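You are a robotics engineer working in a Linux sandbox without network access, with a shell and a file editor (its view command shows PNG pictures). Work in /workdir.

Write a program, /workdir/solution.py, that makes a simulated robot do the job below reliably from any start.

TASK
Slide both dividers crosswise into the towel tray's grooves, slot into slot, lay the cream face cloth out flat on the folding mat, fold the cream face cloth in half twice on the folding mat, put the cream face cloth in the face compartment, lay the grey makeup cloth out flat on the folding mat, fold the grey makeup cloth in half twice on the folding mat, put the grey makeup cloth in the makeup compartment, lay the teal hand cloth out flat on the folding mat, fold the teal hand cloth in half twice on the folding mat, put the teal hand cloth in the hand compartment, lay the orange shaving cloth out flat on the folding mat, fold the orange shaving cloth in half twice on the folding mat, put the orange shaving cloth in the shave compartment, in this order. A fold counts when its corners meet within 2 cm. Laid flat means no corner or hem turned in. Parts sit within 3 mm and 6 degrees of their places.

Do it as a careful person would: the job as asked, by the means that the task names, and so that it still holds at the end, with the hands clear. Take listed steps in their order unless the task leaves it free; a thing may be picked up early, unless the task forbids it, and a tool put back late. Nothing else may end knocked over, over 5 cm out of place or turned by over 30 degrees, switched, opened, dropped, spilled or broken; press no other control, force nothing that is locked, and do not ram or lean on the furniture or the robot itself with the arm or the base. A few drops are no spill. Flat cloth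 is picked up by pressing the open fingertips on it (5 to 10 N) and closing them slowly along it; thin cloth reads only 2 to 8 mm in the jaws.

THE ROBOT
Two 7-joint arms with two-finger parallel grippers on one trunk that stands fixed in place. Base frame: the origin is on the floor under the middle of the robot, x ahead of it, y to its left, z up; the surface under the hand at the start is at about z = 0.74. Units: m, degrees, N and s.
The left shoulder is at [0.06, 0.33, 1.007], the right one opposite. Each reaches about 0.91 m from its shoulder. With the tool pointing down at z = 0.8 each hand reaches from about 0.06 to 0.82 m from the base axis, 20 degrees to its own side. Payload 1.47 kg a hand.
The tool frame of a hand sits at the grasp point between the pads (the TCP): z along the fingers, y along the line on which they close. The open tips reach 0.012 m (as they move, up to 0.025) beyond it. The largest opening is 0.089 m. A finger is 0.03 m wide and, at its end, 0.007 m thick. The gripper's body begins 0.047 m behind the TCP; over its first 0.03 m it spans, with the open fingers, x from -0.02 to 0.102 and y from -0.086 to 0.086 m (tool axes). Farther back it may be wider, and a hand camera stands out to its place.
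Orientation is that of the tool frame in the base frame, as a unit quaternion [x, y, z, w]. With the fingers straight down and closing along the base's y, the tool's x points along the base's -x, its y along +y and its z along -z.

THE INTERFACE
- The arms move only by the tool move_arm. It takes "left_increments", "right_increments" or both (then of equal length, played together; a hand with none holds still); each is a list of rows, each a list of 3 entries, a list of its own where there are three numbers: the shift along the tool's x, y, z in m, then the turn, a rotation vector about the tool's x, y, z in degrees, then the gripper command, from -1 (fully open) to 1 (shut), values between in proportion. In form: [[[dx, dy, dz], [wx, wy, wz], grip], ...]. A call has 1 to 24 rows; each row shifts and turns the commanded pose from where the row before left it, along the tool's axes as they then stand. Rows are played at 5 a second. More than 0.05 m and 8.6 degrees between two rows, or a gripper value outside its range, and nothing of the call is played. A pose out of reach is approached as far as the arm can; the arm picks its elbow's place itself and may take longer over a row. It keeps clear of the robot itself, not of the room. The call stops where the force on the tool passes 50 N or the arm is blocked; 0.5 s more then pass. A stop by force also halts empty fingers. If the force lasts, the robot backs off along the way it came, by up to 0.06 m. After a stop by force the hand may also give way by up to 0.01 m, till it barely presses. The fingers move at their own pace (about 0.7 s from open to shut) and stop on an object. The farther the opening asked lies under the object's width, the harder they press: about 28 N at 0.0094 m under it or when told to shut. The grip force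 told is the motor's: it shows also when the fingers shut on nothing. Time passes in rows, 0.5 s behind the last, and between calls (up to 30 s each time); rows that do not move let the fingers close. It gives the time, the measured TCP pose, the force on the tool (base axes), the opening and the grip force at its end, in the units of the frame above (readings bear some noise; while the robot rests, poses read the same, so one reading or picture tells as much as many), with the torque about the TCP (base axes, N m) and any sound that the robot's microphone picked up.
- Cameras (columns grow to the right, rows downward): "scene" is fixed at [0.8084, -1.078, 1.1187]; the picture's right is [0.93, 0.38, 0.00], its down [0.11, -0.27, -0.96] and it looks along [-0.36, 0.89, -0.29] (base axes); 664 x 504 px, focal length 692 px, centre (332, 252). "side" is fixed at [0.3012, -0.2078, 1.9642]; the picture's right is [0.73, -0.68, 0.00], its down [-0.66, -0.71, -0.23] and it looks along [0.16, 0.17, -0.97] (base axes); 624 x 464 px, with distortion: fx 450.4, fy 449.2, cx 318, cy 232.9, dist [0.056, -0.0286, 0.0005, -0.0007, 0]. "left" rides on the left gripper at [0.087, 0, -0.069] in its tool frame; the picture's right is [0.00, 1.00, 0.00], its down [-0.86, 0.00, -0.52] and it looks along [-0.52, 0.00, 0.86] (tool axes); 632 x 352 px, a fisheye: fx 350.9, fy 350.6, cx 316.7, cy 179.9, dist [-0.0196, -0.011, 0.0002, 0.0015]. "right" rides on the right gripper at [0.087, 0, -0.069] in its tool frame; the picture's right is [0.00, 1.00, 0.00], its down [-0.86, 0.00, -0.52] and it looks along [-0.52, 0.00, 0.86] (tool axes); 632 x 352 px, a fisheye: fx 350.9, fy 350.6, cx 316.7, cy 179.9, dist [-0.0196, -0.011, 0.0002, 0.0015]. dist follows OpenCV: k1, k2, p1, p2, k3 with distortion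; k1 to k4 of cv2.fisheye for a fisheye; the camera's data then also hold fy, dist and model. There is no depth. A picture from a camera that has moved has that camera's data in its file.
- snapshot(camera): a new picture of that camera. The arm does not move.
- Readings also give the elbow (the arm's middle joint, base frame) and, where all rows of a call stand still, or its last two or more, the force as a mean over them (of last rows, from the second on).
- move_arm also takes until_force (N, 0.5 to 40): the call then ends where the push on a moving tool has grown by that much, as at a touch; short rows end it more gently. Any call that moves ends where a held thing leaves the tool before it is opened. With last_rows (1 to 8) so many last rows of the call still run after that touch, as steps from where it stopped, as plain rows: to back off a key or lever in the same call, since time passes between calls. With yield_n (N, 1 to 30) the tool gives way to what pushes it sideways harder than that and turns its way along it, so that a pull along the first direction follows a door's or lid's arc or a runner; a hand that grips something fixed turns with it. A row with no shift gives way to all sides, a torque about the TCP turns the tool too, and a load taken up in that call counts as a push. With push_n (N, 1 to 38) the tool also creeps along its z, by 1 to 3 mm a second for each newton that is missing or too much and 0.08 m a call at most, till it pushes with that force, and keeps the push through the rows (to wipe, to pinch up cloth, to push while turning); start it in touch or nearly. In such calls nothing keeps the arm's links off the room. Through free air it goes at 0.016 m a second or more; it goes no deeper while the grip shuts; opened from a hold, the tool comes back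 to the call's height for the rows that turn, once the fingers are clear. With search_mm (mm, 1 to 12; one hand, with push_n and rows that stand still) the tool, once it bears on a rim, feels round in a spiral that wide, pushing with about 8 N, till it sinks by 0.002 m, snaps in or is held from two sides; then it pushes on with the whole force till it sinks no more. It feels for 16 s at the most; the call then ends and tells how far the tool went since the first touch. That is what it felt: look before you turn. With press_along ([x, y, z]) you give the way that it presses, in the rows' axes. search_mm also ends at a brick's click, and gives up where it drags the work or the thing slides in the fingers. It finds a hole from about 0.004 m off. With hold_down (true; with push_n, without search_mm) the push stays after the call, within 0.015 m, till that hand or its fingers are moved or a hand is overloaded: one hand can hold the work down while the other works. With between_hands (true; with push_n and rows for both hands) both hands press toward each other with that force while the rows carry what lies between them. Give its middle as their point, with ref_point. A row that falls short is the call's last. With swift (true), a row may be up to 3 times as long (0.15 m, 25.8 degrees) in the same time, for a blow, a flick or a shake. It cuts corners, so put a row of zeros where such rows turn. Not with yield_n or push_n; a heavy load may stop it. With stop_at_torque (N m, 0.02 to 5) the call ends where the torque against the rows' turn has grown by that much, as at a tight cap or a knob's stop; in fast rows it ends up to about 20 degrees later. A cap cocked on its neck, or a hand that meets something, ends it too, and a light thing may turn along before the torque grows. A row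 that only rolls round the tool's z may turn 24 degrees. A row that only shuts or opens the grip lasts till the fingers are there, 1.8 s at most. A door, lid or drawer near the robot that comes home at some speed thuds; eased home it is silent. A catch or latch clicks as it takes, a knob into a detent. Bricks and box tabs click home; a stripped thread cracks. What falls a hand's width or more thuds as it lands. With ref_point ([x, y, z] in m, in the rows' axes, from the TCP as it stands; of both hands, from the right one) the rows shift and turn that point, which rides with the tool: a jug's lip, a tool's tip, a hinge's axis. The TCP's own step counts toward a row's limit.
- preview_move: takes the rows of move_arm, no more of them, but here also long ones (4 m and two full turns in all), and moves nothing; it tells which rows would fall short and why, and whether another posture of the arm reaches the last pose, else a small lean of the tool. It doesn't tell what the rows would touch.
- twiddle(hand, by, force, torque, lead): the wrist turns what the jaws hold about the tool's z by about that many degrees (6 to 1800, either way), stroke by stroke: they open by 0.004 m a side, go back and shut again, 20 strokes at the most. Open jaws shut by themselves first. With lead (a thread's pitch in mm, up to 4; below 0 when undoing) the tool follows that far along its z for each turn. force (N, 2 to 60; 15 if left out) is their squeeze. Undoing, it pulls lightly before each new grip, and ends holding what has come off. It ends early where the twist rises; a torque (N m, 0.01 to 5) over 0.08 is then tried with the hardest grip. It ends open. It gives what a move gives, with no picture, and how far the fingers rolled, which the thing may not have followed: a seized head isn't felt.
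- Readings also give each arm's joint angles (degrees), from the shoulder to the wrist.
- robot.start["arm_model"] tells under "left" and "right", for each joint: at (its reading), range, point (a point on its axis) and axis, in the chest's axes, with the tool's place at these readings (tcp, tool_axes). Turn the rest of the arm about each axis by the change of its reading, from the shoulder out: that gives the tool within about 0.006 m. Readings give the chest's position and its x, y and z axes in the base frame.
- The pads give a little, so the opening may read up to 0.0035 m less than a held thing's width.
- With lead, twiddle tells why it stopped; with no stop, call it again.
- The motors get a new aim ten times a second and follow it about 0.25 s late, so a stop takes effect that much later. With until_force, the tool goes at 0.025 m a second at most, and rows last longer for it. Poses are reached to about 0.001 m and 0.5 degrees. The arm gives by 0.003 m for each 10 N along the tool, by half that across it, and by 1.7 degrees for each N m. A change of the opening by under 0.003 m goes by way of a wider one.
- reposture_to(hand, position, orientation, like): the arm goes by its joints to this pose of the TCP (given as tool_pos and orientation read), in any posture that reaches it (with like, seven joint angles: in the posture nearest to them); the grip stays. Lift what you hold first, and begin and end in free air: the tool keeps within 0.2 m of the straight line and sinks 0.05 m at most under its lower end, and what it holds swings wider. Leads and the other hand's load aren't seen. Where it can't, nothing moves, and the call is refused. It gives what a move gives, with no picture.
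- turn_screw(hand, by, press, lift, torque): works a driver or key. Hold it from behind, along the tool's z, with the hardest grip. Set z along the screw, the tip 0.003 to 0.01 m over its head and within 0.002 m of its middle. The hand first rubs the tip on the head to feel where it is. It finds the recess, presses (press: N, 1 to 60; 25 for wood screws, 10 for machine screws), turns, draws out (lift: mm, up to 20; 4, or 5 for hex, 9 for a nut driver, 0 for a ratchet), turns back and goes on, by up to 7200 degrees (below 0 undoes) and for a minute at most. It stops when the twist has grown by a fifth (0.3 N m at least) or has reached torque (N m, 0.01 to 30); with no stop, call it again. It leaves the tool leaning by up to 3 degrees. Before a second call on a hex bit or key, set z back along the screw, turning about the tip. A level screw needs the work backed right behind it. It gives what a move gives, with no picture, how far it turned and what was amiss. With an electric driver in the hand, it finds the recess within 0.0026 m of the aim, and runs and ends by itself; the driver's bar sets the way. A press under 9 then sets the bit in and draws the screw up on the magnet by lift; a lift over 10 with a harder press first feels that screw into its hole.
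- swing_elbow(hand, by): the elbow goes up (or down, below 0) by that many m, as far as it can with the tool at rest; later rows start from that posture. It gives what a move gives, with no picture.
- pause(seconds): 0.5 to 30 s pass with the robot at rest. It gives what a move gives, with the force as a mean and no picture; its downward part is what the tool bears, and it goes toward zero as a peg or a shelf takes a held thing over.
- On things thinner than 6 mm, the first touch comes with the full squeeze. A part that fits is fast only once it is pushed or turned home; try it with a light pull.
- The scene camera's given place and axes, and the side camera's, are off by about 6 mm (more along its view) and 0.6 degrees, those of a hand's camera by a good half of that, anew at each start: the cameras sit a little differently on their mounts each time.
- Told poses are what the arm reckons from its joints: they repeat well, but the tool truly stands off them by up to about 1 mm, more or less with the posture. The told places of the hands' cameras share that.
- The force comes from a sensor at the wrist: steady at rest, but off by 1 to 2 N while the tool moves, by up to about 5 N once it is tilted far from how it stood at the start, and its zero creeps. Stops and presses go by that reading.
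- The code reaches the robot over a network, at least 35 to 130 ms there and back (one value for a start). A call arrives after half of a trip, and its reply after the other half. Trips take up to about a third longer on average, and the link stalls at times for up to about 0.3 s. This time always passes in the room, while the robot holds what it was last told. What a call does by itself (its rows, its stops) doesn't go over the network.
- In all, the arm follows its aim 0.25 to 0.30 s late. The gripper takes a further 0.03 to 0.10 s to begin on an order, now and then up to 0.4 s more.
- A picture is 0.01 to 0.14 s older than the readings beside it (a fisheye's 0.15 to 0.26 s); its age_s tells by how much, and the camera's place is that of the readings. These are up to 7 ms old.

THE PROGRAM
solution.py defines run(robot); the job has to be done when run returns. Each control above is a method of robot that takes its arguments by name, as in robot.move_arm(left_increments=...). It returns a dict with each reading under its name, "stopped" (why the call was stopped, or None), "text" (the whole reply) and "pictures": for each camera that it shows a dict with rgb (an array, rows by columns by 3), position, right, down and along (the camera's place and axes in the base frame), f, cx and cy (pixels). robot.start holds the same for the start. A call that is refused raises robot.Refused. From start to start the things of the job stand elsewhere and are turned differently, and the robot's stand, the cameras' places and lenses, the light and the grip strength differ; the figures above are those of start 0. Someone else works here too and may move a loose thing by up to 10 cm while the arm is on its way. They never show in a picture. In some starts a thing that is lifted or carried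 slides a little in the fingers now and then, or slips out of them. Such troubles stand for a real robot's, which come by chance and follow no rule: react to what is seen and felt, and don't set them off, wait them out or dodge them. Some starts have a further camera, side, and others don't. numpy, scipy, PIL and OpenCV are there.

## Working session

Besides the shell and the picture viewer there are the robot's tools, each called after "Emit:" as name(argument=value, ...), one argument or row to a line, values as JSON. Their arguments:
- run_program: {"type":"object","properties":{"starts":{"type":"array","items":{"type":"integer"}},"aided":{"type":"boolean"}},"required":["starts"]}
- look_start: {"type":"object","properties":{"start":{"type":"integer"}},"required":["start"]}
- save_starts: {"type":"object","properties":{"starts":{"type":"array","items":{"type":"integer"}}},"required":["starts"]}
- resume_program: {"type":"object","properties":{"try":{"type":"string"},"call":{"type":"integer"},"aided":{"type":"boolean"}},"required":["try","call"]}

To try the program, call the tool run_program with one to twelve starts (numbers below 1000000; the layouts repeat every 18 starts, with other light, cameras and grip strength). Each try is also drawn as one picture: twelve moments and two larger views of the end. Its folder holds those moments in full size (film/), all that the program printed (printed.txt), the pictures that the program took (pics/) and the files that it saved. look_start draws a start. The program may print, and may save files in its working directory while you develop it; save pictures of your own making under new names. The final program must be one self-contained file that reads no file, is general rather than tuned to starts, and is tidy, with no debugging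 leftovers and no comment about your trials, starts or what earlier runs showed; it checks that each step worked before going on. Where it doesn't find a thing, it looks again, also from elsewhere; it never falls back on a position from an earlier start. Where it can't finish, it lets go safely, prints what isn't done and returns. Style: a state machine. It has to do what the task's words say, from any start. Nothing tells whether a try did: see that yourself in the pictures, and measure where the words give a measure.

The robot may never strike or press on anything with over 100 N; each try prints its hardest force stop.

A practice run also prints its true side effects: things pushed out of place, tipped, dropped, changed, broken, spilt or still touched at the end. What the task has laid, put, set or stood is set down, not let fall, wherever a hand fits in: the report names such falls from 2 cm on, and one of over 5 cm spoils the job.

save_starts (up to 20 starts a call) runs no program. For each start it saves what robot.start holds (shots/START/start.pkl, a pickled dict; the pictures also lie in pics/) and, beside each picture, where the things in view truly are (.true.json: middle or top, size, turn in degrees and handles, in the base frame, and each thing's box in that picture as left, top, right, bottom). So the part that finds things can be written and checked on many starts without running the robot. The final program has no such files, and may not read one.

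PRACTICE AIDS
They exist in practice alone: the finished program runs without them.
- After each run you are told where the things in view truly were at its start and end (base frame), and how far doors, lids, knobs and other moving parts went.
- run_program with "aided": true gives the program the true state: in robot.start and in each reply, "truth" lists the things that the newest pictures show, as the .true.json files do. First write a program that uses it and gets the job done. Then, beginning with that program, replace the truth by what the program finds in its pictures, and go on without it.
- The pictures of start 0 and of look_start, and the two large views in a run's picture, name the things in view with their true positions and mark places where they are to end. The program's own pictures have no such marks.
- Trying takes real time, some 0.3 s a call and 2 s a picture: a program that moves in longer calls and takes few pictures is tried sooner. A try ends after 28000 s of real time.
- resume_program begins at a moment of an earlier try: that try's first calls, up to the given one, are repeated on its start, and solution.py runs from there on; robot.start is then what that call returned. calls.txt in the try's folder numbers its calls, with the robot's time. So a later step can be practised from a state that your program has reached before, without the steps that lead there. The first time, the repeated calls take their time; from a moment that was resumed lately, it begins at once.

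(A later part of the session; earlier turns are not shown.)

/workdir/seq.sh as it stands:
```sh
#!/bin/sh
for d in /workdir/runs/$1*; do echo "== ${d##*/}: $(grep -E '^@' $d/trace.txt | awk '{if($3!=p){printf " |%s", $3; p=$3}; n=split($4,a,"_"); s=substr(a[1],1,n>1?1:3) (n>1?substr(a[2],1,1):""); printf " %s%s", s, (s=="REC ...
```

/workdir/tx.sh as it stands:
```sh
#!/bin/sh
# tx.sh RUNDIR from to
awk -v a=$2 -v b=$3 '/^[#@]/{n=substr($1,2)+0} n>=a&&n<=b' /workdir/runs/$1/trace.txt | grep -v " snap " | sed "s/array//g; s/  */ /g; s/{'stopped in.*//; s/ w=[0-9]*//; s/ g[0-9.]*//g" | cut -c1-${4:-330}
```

Emit:
run_program(
  starts=[3106,3107,3108,3109,3110,3111],
  aided=true,
)

```text
start 3106: the program ran to its end; ended at 352 s after 172 calls; force stops 0; side effects: none; picture: runs/024_start3106/film.png
truly, at the start (base frame, m): short tray divider middle [0.695, -0.47, 0.766], turned -90.0 degrees; long tray divider middle [0.735, -0.47, 0.766], turned -90.0 degrees; cream face cloth middle [0.39, 0.271, 0.76], its own corners [[0.324, 0.208, 0.745], [0.406, 0.234, 0.743], [0.486, 0.24, 0.744], [0.332, 0.389, 0.75]], 36% lying open; folding mat top [0.415, -0.05, 0.743], turned -90.0 degrees; face compartment top [0.389, -0.355, 0.745], turned -90.0 degrees; grey makeup cloth middle [0.688, 0.335, 0.759], its own corners [[0.761, 0.271, 0.743], [0.722, 0.358, 0.742], [0.709, 0.426, 0.747], [0.578, 0.26, 0.748]], 36% lying open; makeup compartment top [0.389, -0.526, 0.745], turned -90.0 degrees; teal hand cloth middle [0.686, 0.085, 0.759], its own corners [[0.694, 0.181, 0.758], [0.75, 0.092, 0.743], [0.549, 0.059, 0.747], [0.768, 0.001, 0.746]], 39% lying open; hand compartment top [0.57, -0.355, 0.745], turned -90.0 degrees; orange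 shaving cloth middle [0.649, -0.137, 0.759], its own corners [[0.595, -0.063, 0.743], [0.577, -0.164, 0.744], [0.587, -0.221, 0.743], [0.771, -0.101, 0.748]], 38% lying open; shave compartment top [0.57, -0.526, 0.745], turned -90.0 degrees; bamboo towel tray middle [0.48, -0.44, 0.76], turned -90.0 degrees
truly, at the end (base frame, m): short tray divider middle [0.485, -0.447, 0.767], turned -90.0 degrees; long tray divider middle [0.485, -0.447, 0.767], turned 0.0 degrees; cream face cloth middle [0.391, -0.365, 0.761], its own corners [[0.332, -0.307, 0.762], [0.333, -0.291, 0.758], [0.335, -0.292, 0.748], [0.409, -0.343, 0.748]], 26% lying open; folding mat top [0.415, -0.05, 0.743], turned -90.0 degrees; face compartment top [0.394, -0.361, 0.745], turned -90.0 degrees; grey makeup cloth middle [0.391, -0.05, 0.746], its own corners [[0.266, -0.179, 0.747], [0.522, -0.174, 0.751], [0.523, 0.074, 0.748], [0.266, 0.079, 0.749]], 100% lying open; makeup compartment top [0.394, -0.532, 0.745], turned -90.0 degrees; teal hand cloth middle [0.686, 0.085, 0.759], its own corners [[0.694, 0.181, 0.758], [0.75, 0.092, 0.743], [0.549, 0.059, 0.747], [0.768, 0.001, 0.746]], 39% lying open; hand compartment top [0.575, -0.361, 0.745], turned -90.0 degrees; orange shaving cloth middle [0.649, -0.137, 0.759], its own corners [[0.595, -0.063, 0.743], [0.577, -0.164, 0.744], [0.587, -0.221, 0.743], [0.771, -0.101, 0.748]], 38% lying open; shave compartment top [0.575, -0.532, 0.745], turned -90.0 degrees; bamboo towel tray middle [0.484, -0.447, 0.76], turned -90.0 degrees
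Not done: grey, teal, orange - dev loops
wall 646 began 18:07:31

start 3107: the program ran to its end; ended at 249 s after 134 calls; force stops 0; side effects: none; picture: runs/024_start3107/film.png
truly, at the start (base frame, m): short tray divider middle [0.645, -0.27, 0.766], turned -90.0 degrees; long tray divider middle [0.685, -0.27, 0.766], turned -90.0 degrees; cream face cloth middle [0.336, 0.432, 0.759], its own corners [[0.27, 0.365, 0.743], [0.356, 0.397, 0.742], [0.433, 0.41, 0.745], [0.274, 0.548, 0.75]], 36% lying open; folding mat top [0.365, 0.15, 0.743], turned -90.0 degrees; face compartment top [0.339, -0.155, 0.745], turned -90.0 degrees; grey makeup cloth middle [0.648, 0.498, 0.76], its own corners [[0.701, 0.423, 0.743], [0.687, 0.514, 0.743], [0.691, 0.585, 0.748], [0.531, 0.451, 0.749]], 37% lying open; makeup compartment top [0.339, -0.326, 0.745], turned -90.0 degrees; teal hand cloth middle [0.633, 0.289, 0.762], its own corners [[0.635, 0.364, 0.746], [0.694, 0.279, 0.743], [0.502, 0.245, 0.749], [0.71, 0.31, 0.77]], 25% lying open; hand compartment top [0.52, -0.155, 0.745], turned -90.0 degrees; orange shaving cloth middle [0.596, 0.039, 0.759], its own corners [[0.535, 0.119, 0.743], [0.551, 0.024, 0.743], [0.55, -0.051, 0.745], [0.722, 0.082, 0.749]], 39% lying open; shave compartment top [0.52, -0.326, 0.745], turned -90.0 degrees; bamboo towel tray middle [0.43, -0.24, 0.76], turned -90.0 degrees
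truly, at the end (base frame, m): short tray divider middle [0.434, -0.246, 0.767], turned -90.0 degrees; long tray divider middle [0.434, -0.246, 0.767], turned 0.0 degrees; cream face cloth middle [0.294, 0.22, 0.755], its own corners [[0.239, 0.278, 0.767], [0.232, 0.285, 0.759], [0.233, 0.286, 0.752], [0.237, 0.279, 0.746]], 28% lying open; folding mat top [0.365, 0.15, 0.743], turned -90.0 degrees; face compartment top [0.344, -0.161, 0.745], turned -90.0 degrees; grey makeup cloth middle [0.648, 0.498, 0.76], its own corners [[0.701, 0.423, 0.743], [0.687, 0.514, 0.743], [0.691, 0.585, 0.748], [0.531, 0.451, 0.749]], 37% lying open; makeup compartment top [0.344, -0.332, 0.745], turned -90.0 degrees; teal hand cloth middle [0.633, 0.289, 0.762], its own corners [[0.635, 0.364, 0.746], [0.694, 0.279, 0.743], [0.502, 0.245, 0.749], [0.71, 0.31, 0.77]], 25% lying open; hand compartment top [0.525, -0.161, 0.745], turned -90.0 degrees; orange shaving cloth middle [0.596, 0.039, 0.759], its own corners [[0.535, 0.119, 0.743], [0.551, 0.024, 0.743], [0.55, -0.051, 0.745], [0.722, 0.082, 0.749]], 39% lying open; shave compartment top [0.525, -0.332, 0.745], turned -90.0 degrees
Not done: cream, grey, teal, orange - it found no way there; nothing moved
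CRASH   ^^^^^^^^^^^^^^^^^^^^^^^^^^^^^^^^^^^^^^^^^^^^
  File "solution.py", line 1356, in f
    try: r = getattr(s.r, name)(**kw)
             ~~~~~~~~~~~~~~~~~~^^^^^^
    return self._answer()
           ~~~~~~~~~~~~^^
Refused: it found no way there; nothing moved

wall 369 began 18:07:28

start 3108: the program ran to its end; ended at 169 s after 106 calls; force stops 0; side effects: none; picture: runs/024_start3108/film.png
truly, at the start (base frame, m): short tray divider middle [0.695, -0.37, 0.766], turned -90.0 degrees; long tray divider middle [0.735, -0.37, 0.766], turned -90.0 degrees; cream face cloth middle [0.394, 0.348, 0.759], its own corners [[0.314, 0.286, 0.743], [0.412, 0.312, 0.742], [0.49, 0.313, 0.746], [0.343, 0.471, 0.748]], 38% lying open; folding mat top [0.415, 0.05, 0.743], turned -90.0 degrees; face compartment top [0.389, -0.255, 0.745], turned -90.0 degrees; grey makeup cloth middle [0.703, 0.374, 0.759], its own corners [[0.756, 0.299, 0.743], [0.755, 0.401, 0.744], [0.748, 0.463, 0.743], [0.589, 0.323, 0.747]], 37% lying open; makeup compartment top [0.389, -0.426, 0.745], turned -90.0 degrees; teal hand cloth middle [0.672, 0.163, 0.758], its own corners [[0.676, 0.252, 0.749], [0.727, 0.16, 0.743], [0.54, 0.115, 0.746], [0.752, 0.082, 0.745]], 37% lying open; hand compartment top [0.57, -0.255, 0.745], turned -90.0 degrees; orange shaving cloth middle [0.646, -0.061, 0.759], its own corners [[0.585, 0.019, 0.743], [0.601, -0.076, 0.743], [0.6, -0.151, 0.745], [0.772, -0.018, 0.749]], 39% lying open; shave compartment top [0.57, -0.426, 0.745], turned -90.0 degrees; bamboo towel tray middle [0.48, -0.34, 0.76], turned -90.0 degrees
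truly, at the end (base frame, m): short tray divider middle [0.488, -0.345, 0.767], turned -90.0 degrees; long tray divider middle [0.339, 0.036, 0.765], turned 0.0 degrees; cream face cloth middle [0.394, 0.348, 0.759], its own corners [[0.314, 0.286, 0.743], [0.412, 0.312, 0.742], [0.49, 0.313, 0.746], [0.343, 0.471, 0.748]], 38% lying open; folding mat top [0.415, 0.05, 0.743], turned -90.0 degrees; face compartment top [0.397, -0.26, 0.745], turned -90.0 degrees; grey makeup cloth middle [0.703, 0.374, 0.759], its own corners [[0.756, 0.299, 0.743], [0.755, 0.401, 0.744], [0.748, 0.463, 0.743], [0.589, 0.323, 0.747]], 37% lying open; makeup compartment top [0.398, -0.431, 0.745], turned -90.0 degrees; teal hand cloth middle [0.672, 0.163, 0.758], its own corners [[0.676, 0.252, 0.749], [0.727, 0.16, 0.743], [0.54, 0.115, 0.746], [0.752, 0.082, 0.745]], 37% lying open; hand compartment top [0.578, -0.259, 0.745], turned -90.0 degrees; orange shaving cloth middle [0.646, -0.061, 0.759], its own corners [[0.585, 0.019, 0.743], [0.601, -0.076, 0.743], [0.6, -0.151, 0.745], [0.772, -0.018, 0.749]], 39% lying open; shave compartment top [0.579, -0.43, 0.745], turned -90.0 degrees; bamboo towel tray middle [0.488, -0.345, 0.76], turned -90.0 degrees
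Not done: long, cream, grey, teal, orange - dev loops
wall 176 began 18:07:29

start 3109: the program ran to its end; ended at 285 s after 150 calls; force stops 0; side effects: none; picture: runs/024_start3109/film.png
truly, at the start (base frame, m): short tray divider middle [0.695, -0.37, 0.766], turned -90.0 degrees; long tray divider middle [0.735, -0.37, 0.766], turned -90.0 degrees; cream face cloth middle [0.366, 0.338, 0.759], its own corners [[0.294, 0.284, 0.743], [0.393, 0.267, 0.744], [0.458, 0.285, 0.743], [0.33, 0.457, 0.748]], 37% lying open; folding mat top [0.415, 0.05, 0.743], turned -90.0 degrees; face compartment top [0.389, -0.255, 0.745], turned -90.0 degrees; grey makeup cloth middle [0.714, 0.391, 0.76], its own corners [[0.777, 0.313, 0.743], [0.752, 0.406, 0.742], [0.741, 0.488, 0.745], [0.603, 0.328, 0.748]], 36% lying open; makeup compartment top [0.389, -0.426, 0.745], turned -90.0 degrees; teal hand cloth middle [0.672, 0.163, 0.758], its own corners [[0.676, 0.252, 0.749], [0.727, 0.16, 0.743], [0.54, 0.115, 0.746], [0.752, 0.082, 0.745]], 37% lying open; hand compartment top [0.57, -0.255, 0.745], turned -90.0 degrees; orange shaving cloth middle [0.646, -0.061, 0.759], its own corners [[0.585, 0.019, 0.743], [0.601, -0.076, 0.743], [0.6, -0.151, 0.745], [0.772, -0.018, 0.749]], 39% lying open; shave compartment top [0.57, -0.426, 0.745], turned -90.0 degrees; bamboo towel tray middle [0.48, -0.34, 0.76], turned -90.0 degrees
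truly, at the end (base frame, m): short tray divider middle [0.423, -0.101, 0.792], turned 90.0 degrees; long tray divider middle [0.735, -0.37, 0.766], turned -90.0 degrees; cream face cloth middle [0.366, 0.338, 0.758], its own corners [[0.293, 0.284, 0.743], [0.392, 0.266, 0.744], [0.459, 0.285, 0.743], [0.329, 0.461, 0.748]], 39% lying open; folding mat top [0.415, 0.05, 0.743], turned -90.0 degrees; face compartment top [0.389, -0.255, 0.745], turned -90.0 degrees; grey makeup cloth middle [0.714, 0.391, 0.76], its own corners [[0.777, 0.313, 0.743], [0.752, 0.406, 0.742], [0.741, 0.488, 0.745], [0.603, 0.328, 0.748]], 36% lying open; makeup compartment top [0.389, -0.426, 0.745], turned -90.0 degrees; teal hand cloth middle [0.672, 0.163, 0.758], its own corners [[0.676, 0.252, 0.749], [0.727, 0.16, 0.743], [0.54, 0.115, 0.746], [0.752, 0.082, 0.745]], 37% lying open; hand compartment top [0.57, -0.255, 0.745], turned -90.0 degrees; orange shaving cloth middle [0.646, -0.061, 0.759], its own corners [[0.585, 0.019, 0.743], [0.601, -0.076, 0.743], [0.6, -0.151, 0.745], [0.772, -0.018, 0.749]], 39% lying open; shave compartment top [0.57, -0.426, 0.745], turned -90.0 degrees; bamboo towel tray middle [0.48, -0.34, 0.76], turned -90.0 degrees
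Not done: short, long, cream, grey, teal, orange - dev loops
wall 280 began 18:07:29

start 3110: the program ran to its end; ended at 349 s after 190 calls; force stops 0; side effects: none; picture: runs/024_start3110/film.png
truly, at the start (base frame, m): short tray divider middle [0.695, -0.37, 0.766], turned -90.0 degrees; long tray divider middle [0.735, -0.37, 0.766], turned -90.0 degrees; cream face cloth middle [0.376, 0.374, 0.759], its own corners [[0.306, 0.32, 0.743], [0.402, 0.301, 0.744], [0.463, 0.316, 0.743], [0.341, 0.495, 0.748]], 37% lying open; folding mat top [0.415, 0.05, 0.743], turned -90.0 degrees; face compartment top [0.389, -0.255, 0.745], turned -90.0 degrees; grey makeup cloth middle [0.673, 0.418, 0.761], its own corners [[0.732, 0.34, 0.743], [0.712, 0.437, 0.742], [0.719, 0.505, 0.746], [0.553, 0.372, 0.747]], 36% lying open; makeup compartment top [0.389, -0.426, 0.745], turned -90.0 degrees; teal hand cloth middle [0.68, 0.174, 0.757], its own corners [[0.665, 0.262, 0.746], [0.734, 0.185, 0.743], [0.549, 0.108, 0.749], [0.779, 0.102, 0.746]], 39% lying open; hand compartment top [0.57, -0.255, 0.745], turned -90.0 degrees; orange shaving cloth middle [0.646, -0.061, 0.759], its own corners [[0.585, 0.019, 0.743], [0.601, -0.076, 0.743], [0.6, -0.151, 0.745], [0.772, -0.018, 0.749]], 39% lying open; shave compartment top [0.57, -0.426, 0.745], turned -90.0 degrees; bamboo towel tray middle [0.48, -0.34, 0.76], turned -90.0 degrees
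truly, at the end (base frame, m): short tray divider middle [0.485, -0.346, 0.767], turned -90.0 degrees; long tray divider middle [0.486, -0.346, 0.767], turned 0.0 degrees; cream face cloth middle [0.393, -0.263, 0.759], its own corners [[0.338, -0.197, 0.749], [0.332, -0.192, 0.754], [0.332, -0.203, 0.765], [0.349, -0.214, 0.748]], 26% lying open; folding mat top [0.415, 0.05, 0.743], turned -90.0 degrees; face compartment top [0.394, -0.261, 0.745], turned -90.0 degrees; grey makeup cloth middle [0.673, 0.418, 0.761], its own corners [[0.732, 0.34, 0.743], [0.712, 0.437, 0.742], [0.719, 0.505, 0.746], [0.553, 0.372, 0.747]], 36% lying open; makeup compartment top [0.395, -0.432, 0.745], turned -90.0 degrees; teal hand cloth middle [0.68, 0.174, 0.757], its own corners [[0.665, 0.262, 0.746], [0.734, 0.185, 0.743], [0.549, 0.108, 0.749], [0.779, 0.102, 0.746]], 39% lying open; hand compartment top [0.575, -0.26, 0.745], turned -90.0 degrees; orange shaving cloth middle [0.646, -0.061, 0.759], its own corners [[0.585, 0.019, 0.743], [0.601, -0.076, 0.743], [0.6, -0.151, 0.745], [0.772, -0.018, 0.749]], 39% lying open; shave compartment top [0.576, -0.431, 0.745], turned -90.0 degrees; short wall middle [0.39, -1.216, 0.768], turned 0.0 degrees; short wall middle [0.39, -1.258, 0.768], turned 0.0 degrees; long divider middle [0.522, -1.285, 0.765], turned -90.0 degrees
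Not done: grey, teal, orange - no success at the step find_cloth
CRASH   ^^^^^^^^^^^^^^^^^^^^^^^^^^^^^^^^^^^^^^^^^^^^
  File "solution.py", line 1356, in f
    try: r = getattr(s.r, name)(**kw)
             ~~~~~~~~~~~~~~~~~~^^^^^^
    return self._answer()
           ~~~~~~~~~~~~^^
Refused: it found no way there; nothing moved

wall 453 began 18:07:27

start 3111: the program ran to its end; ended at 620 s after 323 calls; force stops 0; side effects: none; picture: runs/024_start3111/film.png
truly, at the start (base frame, m): short tray divider middle [0.745, -0.32, 0.766], turned -90.0 degrees; long tray divider middle [0.785, -0.32, 0.766], turned -90.0 degrees; cream face cloth middle [0.45, 0.422, 0.761], its own corners [[0.38, 0.353, 0.743], [0.474, 0.386, 0.743], [0.547, 0.408, 0.745], [0.382, 0.534, 0.746]], 35% lying open; folding mat top [0.465, 0.1, 0.743], turned -90.0 degrees; face compartment top [0.439, -0.205, 0.745], turned -90.0 degrees; grey makeup cloth middle [0.732, 0.439, 0.758], its own corners [[0.759, 0.317, 0.744], [0.778, 0.452, 0.743], [0.775, 0.53, 0.746], [0.61, 0.399, 0.749]], 41% lying open; makeup compartment top [0.439, -0.376, 0.745], turned -90.0 degrees; teal hand cloth middle [0.722, 0.213, 0.758], its own corners [[0.726, 0.302, 0.749], [0.777, 0.21, 0.743], [0.59, 0.165, 0.746], [0.802, 0.132, 0.745]], 37% lying open; hand compartment top [0.62, -0.205, 0.745], turned -90.0 degrees; orange shaving cloth middle [0.696, -0.011, 0.759], its own corners [[0.635, 0.069, 0.743], [0.651, -0.026, 0.743], [0.65, -0.101, 0.745], [0.822, 0.032, 0.749]], 39% lying open; shave compartment top [0.62, -0.376, 0.745], turned -90.0 degrees
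truly, at the end (base frame, m): short tray divider middle [0.531, -0.287, 0.767], turned -91.0 degrees; long tray divider middle [0.53, -0.288, 0.767], turned -1.0 degrees; cream face cloth middle [0.447, -0.198, 0.76], its own corners [[0.388, -0.139, 0.777], [0.39, -0.136, 0.772], [0.388, -0.137, 0.759], [0.395, -0.152, 0.756]], 25% lying open; folding mat top [0.465, 0.1, 0.743], turned -90.0 degrees; face compartment top [0.442, -0.2, 0.745], turned -91.0 degrees; grey makeup cloth middle [0.451, -0.386, 0.76], its own corners [[0.398, -0.327, 0.766], [0.399, -0.318, 0.755], [0.399, -0.32, 0.748], [0.405, -0.333, 0.749]], 26% lying open; makeup compartment top [0.439, -0.371, 0.745], turned -91.0 degrees; teal hand cloth middle [0.617, -0.216, 0.757], its own corners [[0.567, -0.146, 0.755], [0.566, -0.157, 0.77], [0.557, -0.162, 0.749], [0.567, -0.146, 0.748]], 27% lying open; hand compartment top [0.623, -0.203, 0.745], turned -91.0 degrees; orange shaving cloth middle [0.617, -0.368, 0.762], its own corners [[0.589, -0.335, 0.747], [0.615, -0.347, 0.747], [0.621, -0.368, 0.747], [0.603, -0.402, 0.747]], 23% lying open; shave compartment top [0.62, -0.374, 0.745], turned -91.0 degrees; bamboo towel tray middle [0.531, -0.287, 0.76], turned -91.0 degrees
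wall 1315 began 18:07:29
```

```bash
cd /workdir; ./seq.sh 024; python st.py 024 f2 FOLD_AGAIN STOW
```

```text
== 024_start3106:  |short SUR TD ID SD |long TD ID SD |cream FC DO OU INS SPR INS FO FA STO |grey FC DO OU INS SPR INS SPR INS SPR INS SPR INS SPR
== 024_start3107:  |short SUR TD ID REC@27 TD ID SD |long TD ID REC@58 TD ID RD@76 ID SD |cream FC DO OU INS SPR INS FO
REFUSED reposture_to it found no way there; nothing moved
REFUSED reposture_to it found no way there; nothing moved
== 024_start3108:  |short SUR TD ID SD |long TD ID RD@56 ID RD@67 ID REC@68 TD TD TD TD
== 024_start3109:  |short SUR TD ID RD@34 REC@34 TD ID RD@56 ID SD RD@78 ID SD RD@100 ID SD RD@119 REC@119 TD TD TD
== 024_start3110:  |short SUR TD ID SD |long TD ID SD |cream FC DO OU INS SPR INS FO FA STO |grey FC DO REC@125 FC DO REC@130 FC DO REC@135 FC DO REC@140 FC DO REC@145 FC DO REC@152 FC DO REC@157 FC DO REC@162 FC DO REC@169 FC DO REC@174 FC DO REC@179 FC DO REC@186
REFUSED reposture_to it found no way there; nothing moved
== 024_start3111:  |short SUR TD ID SD |long TD ID SD |cream FC DO OU INS SPR INS FO FA STO |grey FC DO OU INS SPR INS FO FA STO |teal FC DO OU INS SPR INS SPR INS FO FA STO |orange FC DO OU INS DO OU INS SPR INS SPR INS FO FA STO |REVIEW ->
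{'f1_left': [0.003, 0.009], 'f2_from_open': [0.035, 0.06], 'f2_lean': [0, 25], 'f2_stroke': [0, 0.015], 'st_side': [0, 1, 2, 3, 4, 5], 'st_lean': [0, 20]}
3106 cr 110140 1:(-4,5,7)(-6,10,7) f:(-4,6)(-3,5)(-2,-9)=15/21h44 F:(0,15)(2,18)(-1,4)=18/22h40 S:(-74,51)(-76,52)(-77,36)=92/93h43 
3107 cr 111000 1:(-4,7,8)(-7,9,11) f:(-4,7)(-5,-5)(6,-45)=53/61h55 
3110 cr 110140 1:(-4,7,11)(-5,9,14) f:(-6,5)(-7,8)(-2,-6)=15/21h38 F:(-2,13)(-3,19)(1,7)=19/22h33 S:(-11,17)(-17,22)(-17,11)=28/28h38 
3111 cr 001121 1:(-5,-3,8)(-1,4,10) f:(-5,3)(-4,-5)(2,-19)=23/39h49 F:(-1,9)(-1,9)(-3,3)=9/20h37 S:(-7,15)(-5,16)(-7,12)=17/25h39 
3111 gr 010031 1:(4,1,5)(-7,5,11) f:(2,5)(1,6)(5,-8)=15/20h41 F:(2,5)(1,6)(5,-8)=15/20h41 S:(-6,13)(-6,16)(-7,7)=17/20h43 
3111 te 010111 1:(-1,1,7)(-9,9,9) f:(0,5)(-2,3)(2,-10)=15/21h49 F:(7,16)(5,16)(5,3)=17/20h42 S:(10,16)(10,16)(9,5)=19/25h45 
3111 or 001150 1:(4,7,8)(-3,7,10) f:(3,5)(3,-1)(3,-23)=28/42h49 F:(3,9)(3,11)(-2,1)=11/23h38 S:(18,34)(12,55)(-14,67)=68/68h47 
```

```bash
cd /workdir && ./tx.sh 024_start3109 18 80 260
```

```text
#18 move t=30.2 l=15 r=15 swift=True L[0.4807,-0.034,1.0111] F[-0.1,-0.1,0.2] w0.0888 R[0.4804,-0.3146,1.051] F[0.4,-0.2,0.0] w0.0888 
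#21 move t=32.8 r=8 swift=True R[0.6737,-0.3643,0.9398] F[0.0,-0.1,0.1] w0.0888 
#23 move t=35.1 r=8 swift=True R[0.6954,-0.3699,0.8382] F[-0.1,0.2,-0.1] w0.0192 
#24 move t=37.8 r=10 until_force=5 R[0.6958,-0.3699,0.7936] F[0.0,0.0,0.0] w0.0192 
#25 move t=39.2 r=2 R[0.6956,-0.3699,0.7936] F[-2.9,0.2,2.2] w0.0051 
#26 move t=40.8 r=5 R[0.6953,-0.3706,0.8695] F[-0.7,0.0,-0.7] w0.0048 
@26 t=41 short TAKE_DIVIDER -> INSERT_DIVIDER [215.5 -30.5 74.5] yaw-89.0 tilt0 trayyaw-90.0
#27 move t=42.6 l=6 r=6 L[0.4807,-0.0339,1.0108] F[0.0,0.2,0.0] w0.0888 R[0.48,-0.3401,0.8628] F[-0.1,0.3,-0.5] w0.0048 
#29 move t=46.1 r=14 until_force=5 R[0.4811,-0.3428,0.8295] F[0.0,0.5,1.3] w0.0048 
 . dip True [-0.16 0.02 0. ] | [ 1.5 -1.5 35.5] yaw-90.0 tilt0 trayyaw-90.0
#30 move t=50.8 r=20 until_force=12 R[0.4809,-0.3464,0.8147] F[-0.7,0.6,0.3] w0.0051 
 . level [-0.7 0.6 0.3] [-0.08 0.04 -0.11] | [ 1.5 -7.5 20.5] yaw-90.0 tilt5 trayyaw-90.0
#31 move t=51.9 r=5 until_force=8 R[0.4814,-0.3464,0.8121] F[-0.9,0.2,1.0] w0.0051 stopped in row 3 (right hand): the force on the tool changed by as much as was asked; the 
 . down 0.0195 [-0.9 0.2 1. ] | [ 2.5 -7.5 17.5] yaw-90.0 tilt6 trayyaw-90.0
@31 t=52 short INSERT_DIVIDER -> REGRIP_DIVIDER [ 2.5 -7.5 17.5] yaw-90.0 tilt6 trayyaw-90.0
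#32 move t=53.3 r=4 R[0.4806,-0.3462,0.8698] F[0.4,0.1,-0.5] w0.0051 
#33 move t=55.9 l=10 swift=True L[0.4339,0.4714,1.0421] F[-0.1,-0.1,0.2] w0.0888 
#34 move t=59.2 r=11 R[0.3234,0.0365,0.8237] F[-0.3,-0.2,0.1] w0.0 stopped in row 11 (right hand): the held thing left the tool; the commanded pose is now th 
@34 t=59 short REGRIP_DIVIDER -> RECOVER [-134.5 317.5 18.5] yaw-90.0 tilt7 trayyaw-90.0
@34 t=59 short RECOVER -> TAKE_DIVIDER [-134.5 317.5 18.5] yaw-90.0 tilt7 trayyaw-90.0
#35 move t=62.0 l=11 r=11 swift=True L[0.4796,-0.0345,1.011] F[0.1,0.0,0.3] w0.0888 R[0.48,-0.314,1.0512] F[0.2,0.1,-0.1] w0.0888 
#38 move t=64.8 l=10 swift=True L[0.4322,0.4721,1.0418] F[-0.1,-0.2,0.0] w0.0888 
#39 move t=67.2 r=9 swift=True R[0.2459,0.0447,0.9396] F[-0.2,0.3,0.2] w0.0888 
#41 move t=69.6 r=8 swift=True R[0.3448,0.0618,0.8382] F[0.1,0.4,0.3] w0.0189 
#42 move t=72.2 r=10 until_force=5 R[0.3453,0.0625,0.7933] F[0.0,0.2,0.0] w0.0189 
#43 move t=73.6 r=2 R[0.3451,0.0625,0.7931] F[-0.5,-0.8,2.6] w0.0048 
#44 move t=75.2 r=5 R[0.3449,0.0615,0.8693] F[0.0,0.1,-0.7] w0.0048 
@44 t=75 short TAKE_DIVIDER -> INSERT_DIVIDER [-135.5 316.5 74.5] yaw-90.0 tilt7 trayyaw-90.0
#45 move t=80.7 l=24 r=24 L[0.4365,0.4296,1.039] F[-0.6,0.5,0.1] w0.0888 R[0.4799,-0.342,0.8619] F[-0.3,0.0,-0.6] w0.0048 
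#46 move t=84.2 l=11 r=11 L[0.4777,-0.0338,1.0098] F[-0.1,0.0,0.2] w0.0888 R[0.4798,-0.3415,0.8623] F[0.0,-0.3,-0.6] w0.0048 
#48 move t=87.8 r=14 until_force=5 R[0.4799,-0.3414,0.8295] F[-0.3,-0.1,-0.3] w0.0048 
 . dip True [-0.03 -0.04 0. ] | [ 0.5 88.5 42.5] yaw90.0 tilt12 trayyaw-90.0
#49 move t=92.4 r=20 until_force=12 R[0.4794,-0.3452,0.8156] F[0.1,-0.5,2.7] w0.0051 
 . level [ 0.1 -0.5 2.7] [ 0.31 0. -0.07] | [-0.5 82.5 23.5] yaw90.0 tilt8 trayyaw-90.0
#50 move t=93.5 r=5 until_force=8 R[0.4797,-0.3452,0.8156] F[-0.4,-0.6,1.5] w0.0051 stopped in row 2 (right hand): the force on the tool changed by as much as was asked; the 
 . down 0.023 [-0.4 -0.6 1.5] | [-0.5 82.5 23.5] yaw90.0 tilt8 trayyaw-90.0
@50 t=94 short INSERT_DIVIDER -> REGRIP_DIVIDER [-0.5 82.5 23.5] yaw90.0 tilt8 trayyaw-90.0
#51 move t=94.9 r=4 R[0.4792,-0.345,0.869] F[0.1,0.0,-0.4] w0.0048 
#52 move t=98.2 l=10 swift=True L[0.4343,0.4715,1.0409] F[-0.3,0.2,0.0] w0.0888 
#53 move t=101.0 r=11 R[0.3252,0.0368,0.8231] F[0.1,-0.1,-0.6] w0.0048 
#54 move t=103.1 r=9 until_force=8 R[0.325,0.037,0.8017] F[0.3,0.1,0.2] w0.0048 stopped in row 7 (right hand): the force on the tool changed by as much as was asked; the 
#55 move t=105.9 r=6 R[0.3252,0.0354,0.7913] F[-0.2,0.0,0.0] w0.0048 
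#56 move t=107.3 r=4 R[0.3251,0.0358,0.8693] F[0.0,0.1,-0.8] w0.0048 
@56 t=107 short REGRIP_DIVIDER -> INSERT_DIVIDER [-155.5 463.5 76.5] yaw90.0 tilt0 trayyaw-90.0
#57 move t=112.1 l=21 r=21 L[0.4798,-0.0348,1.0118] F[-0.2,0.1,0.7] w0.0888 R[0.4818,-0.3442,0.8625] F[-0.2,0.1,-0.6] w0.0048 
#59 move t=115.7 r=14 until_force=5 R[0.4808,-0.3449,0.829] F[0.0,-0.2,-0.5] w0.0048 
 . dip True [0.04 0.02 0. ] | [ 0.5 84.5 44.5] yaw90.0 tilt5 trayyaw-90.0
#60 move t=120.3 r=20 until_force=12 R[0.4806,-0.3488,0.8155] F[-0.1,-1.1,1.8] w0.0048 
 . level [-0.1 -1.1 1.8] [0.4 0.07 0.05] | [ 0.5 79.5 28.5] yaw91.0 tilt4 trayyaw-90.0
#61 move t=121.8 r=5 until_force=8 R[0.4804,-0.3482,0.8034] F[-0.1,-0.5,1.1] w0.0048 stopped in row 5 (right hand): the force on the tool changed by as much as was asked; the 
 . down 0.0108 [-0.1 -0.5 1.1] | [ 0.5 79.5 22.5] yaw90.0 tilt8 trayyaw-90.0
#62 move t=122.8 r=1 R[0.4812,-0.3479,0.8041] F[0.3,0.0,0.1] w0.02 
@62 t=123 short INSERT_DIVIDER -> SEAT_DIVIDER [ 0.5 79.5 22.5] yaw90.0 tilt8 trayyaw-90.0
#63 move t=125.4 r=6 R[0.4825,-0.4573,0.8497] F[-0.1,-0.1,-0.1] w0.0 
#64 move t=127.8 r=9 until_force=6 R[0.4821,-0.4576,0.806] F[0.1,-0.4,0.1] w0.0 
#65 move t=130.8 r=8 R[0.4797,-0.2386,0.8472] F[0.1,-0.3,0.2] w0.0 
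#66 move t=132.1 r=9 until_force=6 R[0.4809,-0.2387,0.8425] F[0.0,-0.7,1.2] w0.0 stopped in row 4 (right hand): the force on the tool changed by as much as was asked; the 
 . seat [-0.0073 0.0292] | [-0.5 79.5 22.5] yaw90.0 tilt8 trayyaw-90.0
#67 move t=135.2 r=9 swift=True R[0.4543,-0.3386,1.0514] F[0.0,-0.1,0.3] w0.0888 
#69 move t=137.6 r=8 swift=True R[0.4802,-0.3492,0.8381] F[0.0,0.0,0.2] w0.0189 
#70 move t=140.2 r=10 until_force=5 R[0.4802,-0.348,0.7931] F[0.2,0.2,-0.2] w0.0189 
#71 move t=141.6 r=2 R[0.4805,-0.348,0.793] F[-0.2,0.3,2.3] w0.0051 
#72 move t=143.2 r=5 R[0.48,-0.3475,0.8691] F[-0.1,0.3,0.0] w0.0048 
@72 t=143 short SEAT_DIVIDER -> REGRIP_DIVIDER [-0.5 80.5 99.5] yaw91.0 tilt8 trayyaw-90.0
#73 move t=144.0 r=1 R[0.4798,-0.3476,0.8692] F[0.1,0.0,-0.6] w0.0048 
#74 move t=146.6 l=10 swift=True L[0.4341,0.4717,1.0425] F[-0.4,0.0,0.2] w0.0888 
#75 move t=149.6 r=12 R[0.3237,0.0362,0.8231] F[0.3,0.1,-0.4] w0.0048 
#76 move t=152.1 r=9 until_force=8 R[0.3244,0.0385,0.7842] F[-1.5,1.8,3.9] w0.0051 
#77 move t=154.8 r=6 R[0.3236,0.0363,0.7907] F[0.2,-0.2,-0.1] w0.0048 
#78 move t=156.2 r=4 R[0.3241,0.0357,0.8675] F[-0.2,0.1,-0.8] w0.0048 
@78 t=156 short REGRIP_DIVIDER -> INSERT_DIVIDER [-157.5 467.5 77.5] yaw91.0 tilt1 trayyaw-90.0
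#79 move t=161.1 l=21 r=21 L[0.4777,-0.0359,1.0117] F[-0.4,-0.2,0.1] w0.0888 R[0.4785,-0.3378,0.8622] F[-0.1,0.0,-0.6] w0.0048 
```

View /workdir/runs/024_start3109/film.png

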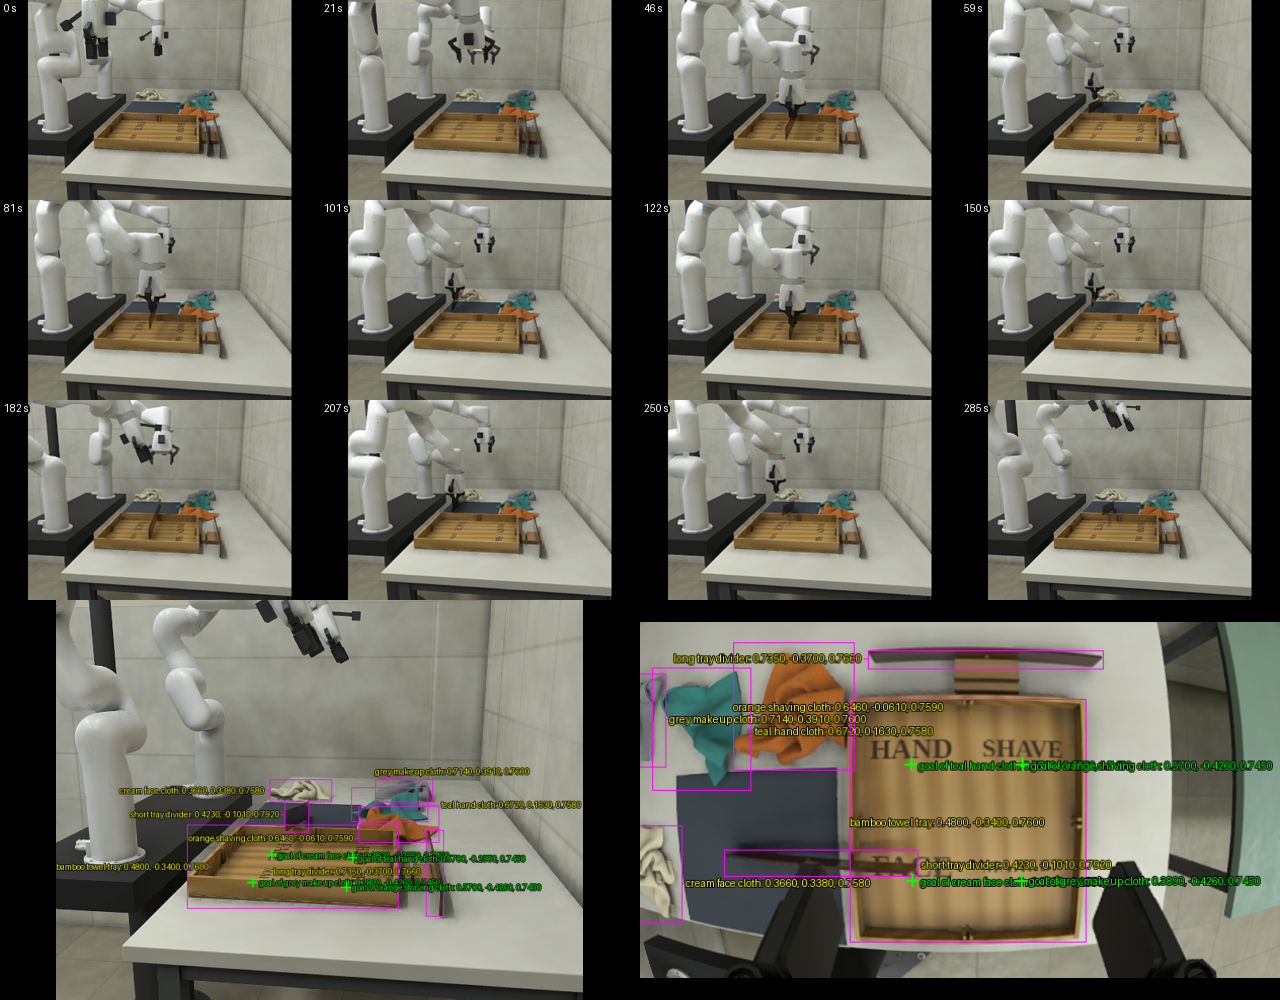

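```bash
cd /workdir && ./tx.sh 024_start3108 44 82 210; echo; ./tx.sh 024_start3107 25 28 210;  ./tx.sh 024_start3107 56 72 210; grep -m1 -A1 " w0.0048" runs/024_start*/trace.txt | grep -o "start[0-9]*.*" | sed 's/trace.*F\[/ /' | cut -c1-70
```

```text
#44 move t=70.4 r=8 swift=True R[0.7364,-0.3447,0.8383] F[0.2,0.0,0.0] w0.0188 
#45 move t=73.0 r=10 until_force=5 R[0.736,-0.3441,0.7932] F[0.1,0.2,0.2] w0.0188 
#46 move t=74.4 r=2 R[0.7357,-0.3441,0.7932] F[-3.4,-0.2,2.0] w0.0052 
#47 move t=76.1 r=5 R[0.7357,-0.3438,0.87] F[-0.1,0.1,-0.2] w0.0048 
@47 t=76 long TAKE_DIVIDER -> INSERT_DIVIDER [256.5 -23.5 75.5] yaw-90.0 tilt0 trayyaw-90.0
#48 move t=79.3 l=13 r=13 L[0.4814,-0.0412,1.0115] F[0.3,-0.1,0.9] w0.0888 R[0.4582,-0.3447,0.8653] F[-0.1,0.2,-0.4] w0.0048 
#50 move t=82.8 r=14 until_force=5 R[0.4597,-0.3458,0.8336] F[0.3,0.0,0.7] w0.0048 
 . dip True [ 0.05 -0.24 0.02] | [ 2.5 1.5 38.5] yaw1.0 tilt1 trayyaw-90.0
@50 t=83 long INSERT_DIVIDER -> REGRIP_DIVIDER [ 2.5 1.5 38.5] yaw1.0 tilt1 trayyaw-90.0
#51 move t=84.0 r=3 R[0.4588,-0.3459,0.8704] F[0.1,0.3,-0.7] w0.0048 
#52 move t=86.7 l=10 swift=True L[0.4312,0.4715,1.0418] F[0.0,-0.6,0.0] w0.0888 
#53 move t=89.5 r=11 R[0.3251,0.0361,0.8245] F[0.1,-0.1,-0.6] w0.0048 
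#54 move t=92.0 r=9 until_force=8 R[0.326,0.0356,0.7915] F[0.8,0.2,0.7] w0.0048 stopped in row 9 (right hand): the force on the tool changed by as much as was asked; the 
#55 move t=94.0 r=6 R[0.3253,0.0356,0.7915] F[0.2,0.2,0.2] w0.0048 
#56 move t=95.4 r=4 R[0.3246,0.0351,0.8691] F[0.0,0.3,-0.5] w0.0048 
@56 t=95 long REGRIP_DIVIDER -> INSERT_DIVIDER [-129.5 382.5 75.5] yaw1.0 tilt0 trayyaw-90.0
#57 move t=101.0 l=21 r=21 L[0.4814,-0.0409,1.0114] F[0.5,-0.1,0.8] w0.0888 R[0.4571,-0.3462,0.8662] F[0.2,0.3,-0.4] w0.0048 
#59 move t=104.6 r=14 until_force=5 R[0.4593,-0.3452,0.832] F[-2.5,0.5,1.2] w0.0052 
 . dip True [ 0.03 -0.17 0.06] | [ 1.5 2.5 38.5] yaw1.0 tilt1 trayyaw-90.0
#60 move t=109.4 r=21 until_force=12 R[0.4629,-0.3449,0.8157] F[0.0,1.0,-0.5] w0.0052 
 . level [ 0. 1. -0.5] [ 0.02 -0.06 -0.11] | [ 1.5 0.5 24.5] yaw1.0 tilt4 trayyaw-90.0
#61 move t=110.5 r=5 until_force=8 R[0.4631,-0.3451,0.8137] F[-0.6,0.5,0.9] w0.0052 stopped in row 2 (right hand): the force on the tool changed by as much as was asked; the 
 . down 0.0211 [-0.6 0.5 0.9] | [ 1.5 0.5 22.5] yaw1.0 tilt4 trayyaw-90.0
@61 t=110 long INSERT_DIVIDER -> REGRIP_DIVIDER [ 1.5 0.5 22.5] yaw1.0 tilt4 trayyaw-90.0
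#62 move t=111.9 r=4 R[0.4623,-0.3446,0.8699] F[-0.1,0.2,-0.7] w0.0048 
#63 move t=115.3 l=10 swift=True L[0.4335,0.47,1.0425] F[0.2,-0.1,0.0] w0.0888 
#64 move t=118.2 r=11 R[0.3253,0.0362,0.8235] F[0.0,0.3,-0.5] w0.0048 
#65 move t=120.6 r=9 until_force=8 R[0.3263,0.036,0.7904] F[0.8,-0.2,1.0] w0.0048 stopped in row 9 (right hand): the force on the tool changed by as much as was asked; the 
#66 move t=122.7 r=6 R[0.3248,0.0362,0.7924] F[-0.1,0.1,0.3] w0.0048 
#67 move t=124.1 r=4 R[0.325,0.0358,0.8701] F[0.3,0.2,0.2] w0.0 
@67 t=124 long REGRIP_DIVIDER -> INSERT_DIVIDER [-148.5 381.5 -2.5] yaw0.0 tilt0 trayyaw-90.0
#68 move t=125.0 l=21 r=21 L[0.4323,0.472,1.0426] F[-0.9,0.3,0.9] w0.0888 R[0.3296,0.0223,0.8694] F[1.3,-2.1,-1.0] w0.0 stopped in row 2 (right hand): the held thing left the tool; the commanded pose is now the
@68 t=125 long INSERT_DIVIDER -> RECOVER [-148.5 381.5 -2.5] yaw0.0 tilt0 trayyaw-90.0
@68 t=125 long RECOVER -> TAKE_DIVIDER [-148.5 381.5 -2.5] yaw0.0 tilt0 trayyaw-90.0
#69 move t=127.6 l=10 r=10 swift=True L[0.48,-0.0427,1.0103] F[0.5,-0.3,0.2] w0.0888 R[0.4571,-0.3443,1.0489] F[0.2,0.0,0.2] w0.0888 
#72 move t=130.5 l=10 swift=True L[0.4343,0.4716,1.0426] F[0.2,-0.2,0.1] w0.0888 
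#73 move t=132.7 r=8 swift=True R[0.2966,-0.0168,0.939] F[0.2,0.3,-0.1] w0.0888 
#75 move t=135.1 l=8 r=8 swift=True L[0.4142,0.4196,1.1804] F[0.0,-0.1,0.2] w0.0888 R[0.4142,-0.1816,1.1807] F[0.2,0.3,0.2] w0.0888 
@77 t=135 long TAKE_DIVIDER -> TAKE_DIVIDER [-148.5 381.5 -2.5] yaw0.0 tilt0 trayyaw-90.0
#78 move t=138.2 l=10 r=10 swift=True L[0.4877,-0.0403,1.0117] F[1.0,0.1,0.5] w0.0888 R[0.4638,-0.3445,1.0505] F[-0.1,0.3,0.1] w0.0888 
#81 move t=141.1 l=10 swift=True L[0.4342,0.4716,1.0416] F[0.3,-0.2,-0.1] w0.0888 
#82 move t=143.3 r=8 swift=True R[0.3876,-0.0284,0.9406] F[-0.1,0.0,0.1] w0.0888 

#25 move t=40.6 r=2 R[0.6445,-0.2696,0.793] F[0.7,0.2,-0.1] w0.0051 
#26 move t=42.2 r=5 R[0.644,-0.2694,0.8697] F[-0.4,0.5,-0.6] w0.0 
@26 t=42 short TAKE_DIVIDER -> INSERT_DIVIDER [215.5 -27.5 -1.5] yaw-90.0 tilt0 trayyaw-90.0
#27 move t=43.1 l=6 r=6 L[0.4293,0.0657,1.0122] F[0.5,0.3,0.8] w0.0888 R[0.6442,-0.2691,0.8699] F[0.1,0.3,1.3] w0.0 stopped in row 1 (right hand): the held thing left the tool; the commanded pose is now the 
@27 t=43 short INSERT_DIVIDER -> RECOVER [215.5 -27.5 -1.5] yaw-90.0 tilt0 trayyaw-90.0
@27 t=43 short RECOVER -> TAKE_DIVIDER [215.5 -27.5 -1.5] yaw-90.0 tilt0 trayyaw-90.0
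#28 move t=45.1 l=7 r=7 swift=True L[0.4291,0.0659,1.0099] F[-0.1,0.5,0.3] w0.0888 R[0.4297,-0.2138,1.0509] F[-0.1,0.4,0.0] w0.0888 
#56 move t=92.0 r=2 R[0.6844,-0.2443,0.7925] F[0.6,0.3,-0.6] w0.0049 
#57 move t=93.7 r=5 R[0.6837,-0.2436,0.8688] F[0.0,0.5,-0.8] w0.0 
@57 t=94 long TAKE_DIVIDER -> INSERT_DIVIDER [256.5 -20.5 -1.5] yaw-90.0 tilt0 trayyaw-90.0
#58 move t=94.5 l=13 r=13 L[0.429,0.0597,1.0116] F[0.0,0.1,0.1] w0.0888 R[0.6836,-0.2441,0.8691] F[-0.6,-0.4,-0.4] w0.0 stopped in row 1 (right hand): the held thing left the tool; the commanded pose is now the
@58 t=94 long INSERT_DIVIDER -> RECOVER [256.5 -20.5 -1.5] yaw-90.0 tilt0 trayyaw-90.0
@58 t=94 long RECOVER -> TAKE_DIVIDER [256.5 -20.5 -1.5] yaw-90.0 tilt0 trayyaw-90.0
#59 move t=96.7 l=8 r=8 swift=True L[0.4286,0.0598,1.011] F[0.2,0.1,0.1] w0.0888 R[0.4026,-0.2455,1.0503] F[-0.4,0.0,0.2] w0.0888 
#62 move t=99.0 r=6 swift=True R[0.605,-0.2363,0.9399] F[-0.6,-0.3,0.1] w0.0888 
#64 move t=101.4 r=8 swift=True R[0.6841,-0.2393,0.838] F[-0.5,0.0,-0.3] w0.0192 
#65 move t=104.1 r=10 until_force=5 R[0.6836,-0.2392,0.7928] F[0.5,-0.2,-0.3] w0.0192 
#66 move t=105.5 r=2 R[0.6841,-0.2397,0.7931] F[1.0,-0.5,1.2] w0.0049 
#67 move t=107.2 r=5 R[0.6832,-0.2394,0.869] F[-0.2,0.0,-1.5] w0.0049 
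@67 t=107 long TAKE_DIVIDER -> INSERT_DIVIDER [254.5 -19.5 75.5] yaw-90.0 tilt0 trayyaw-90.0
#68 move t=110.5 l=13 r=13 L[0.4286,0.0598,1.011] F[0.3,0.2,-0.1] w0.0888 R[0.4054,-0.2446,0.8649] F[0.3,0.3,-1.3] w0.0049 
#70 move t=114.1 r=14 until_force=5 R[0.4058,-0.2445,0.8333] F[-0.9,0.2,1.4] w0.0049 
 . dip True [-0.02 -0.43 -0.03] | [ 0.5 0.5 38.5] yaw0.0 tilt1 trayyaw-90.0
@70 t=114 long INSERT_DIVIDER -> REGRIP_DIVIDER [ 0.5 0.5 38.5] yaw0.0 tilt1 trayyaw-90.0
#71 move t=115.4 r=3 R[0.4058,-0.2448,0.8703] F[0.3,0.0,-1.4] w0.0049 
#72 move t=118.1 l=10 swift=True L[0.3816,0.5714,1.0393] F[0.1,0.3,-0.3] w0.0888 
start3106/ 0.3,0.1,2.2] w0.0048 g26.8  
start3106/ 0.5,0.2,-0.5] w0.0048 g26.9  
start3108/ 0.2,0.4,-0.3] w0.0048 g27.1  
start3108/trace.txt-@26 t=40 short TAKE_DIVIDER -> INSERT_DIVIDER [216
start3109/ -0.7,0.0,-0.7] w0.0048 g26.4  
start3109/trace.txt-@26 t=41 short TAKE_DIVIDER -> INSERT_DIVIDER [215
start3110/ 1.0,0.1,1.2] w0.0048 g27.2  
start3110/ 0.4,0.1,-0.6] w0.0048 g26.7  
start3111/ 0.1,-0.1,0.1] w0.0048 g26.9  
start3111/ -0.1,-0.2,-0.7] w0.0048 g26.6  
```

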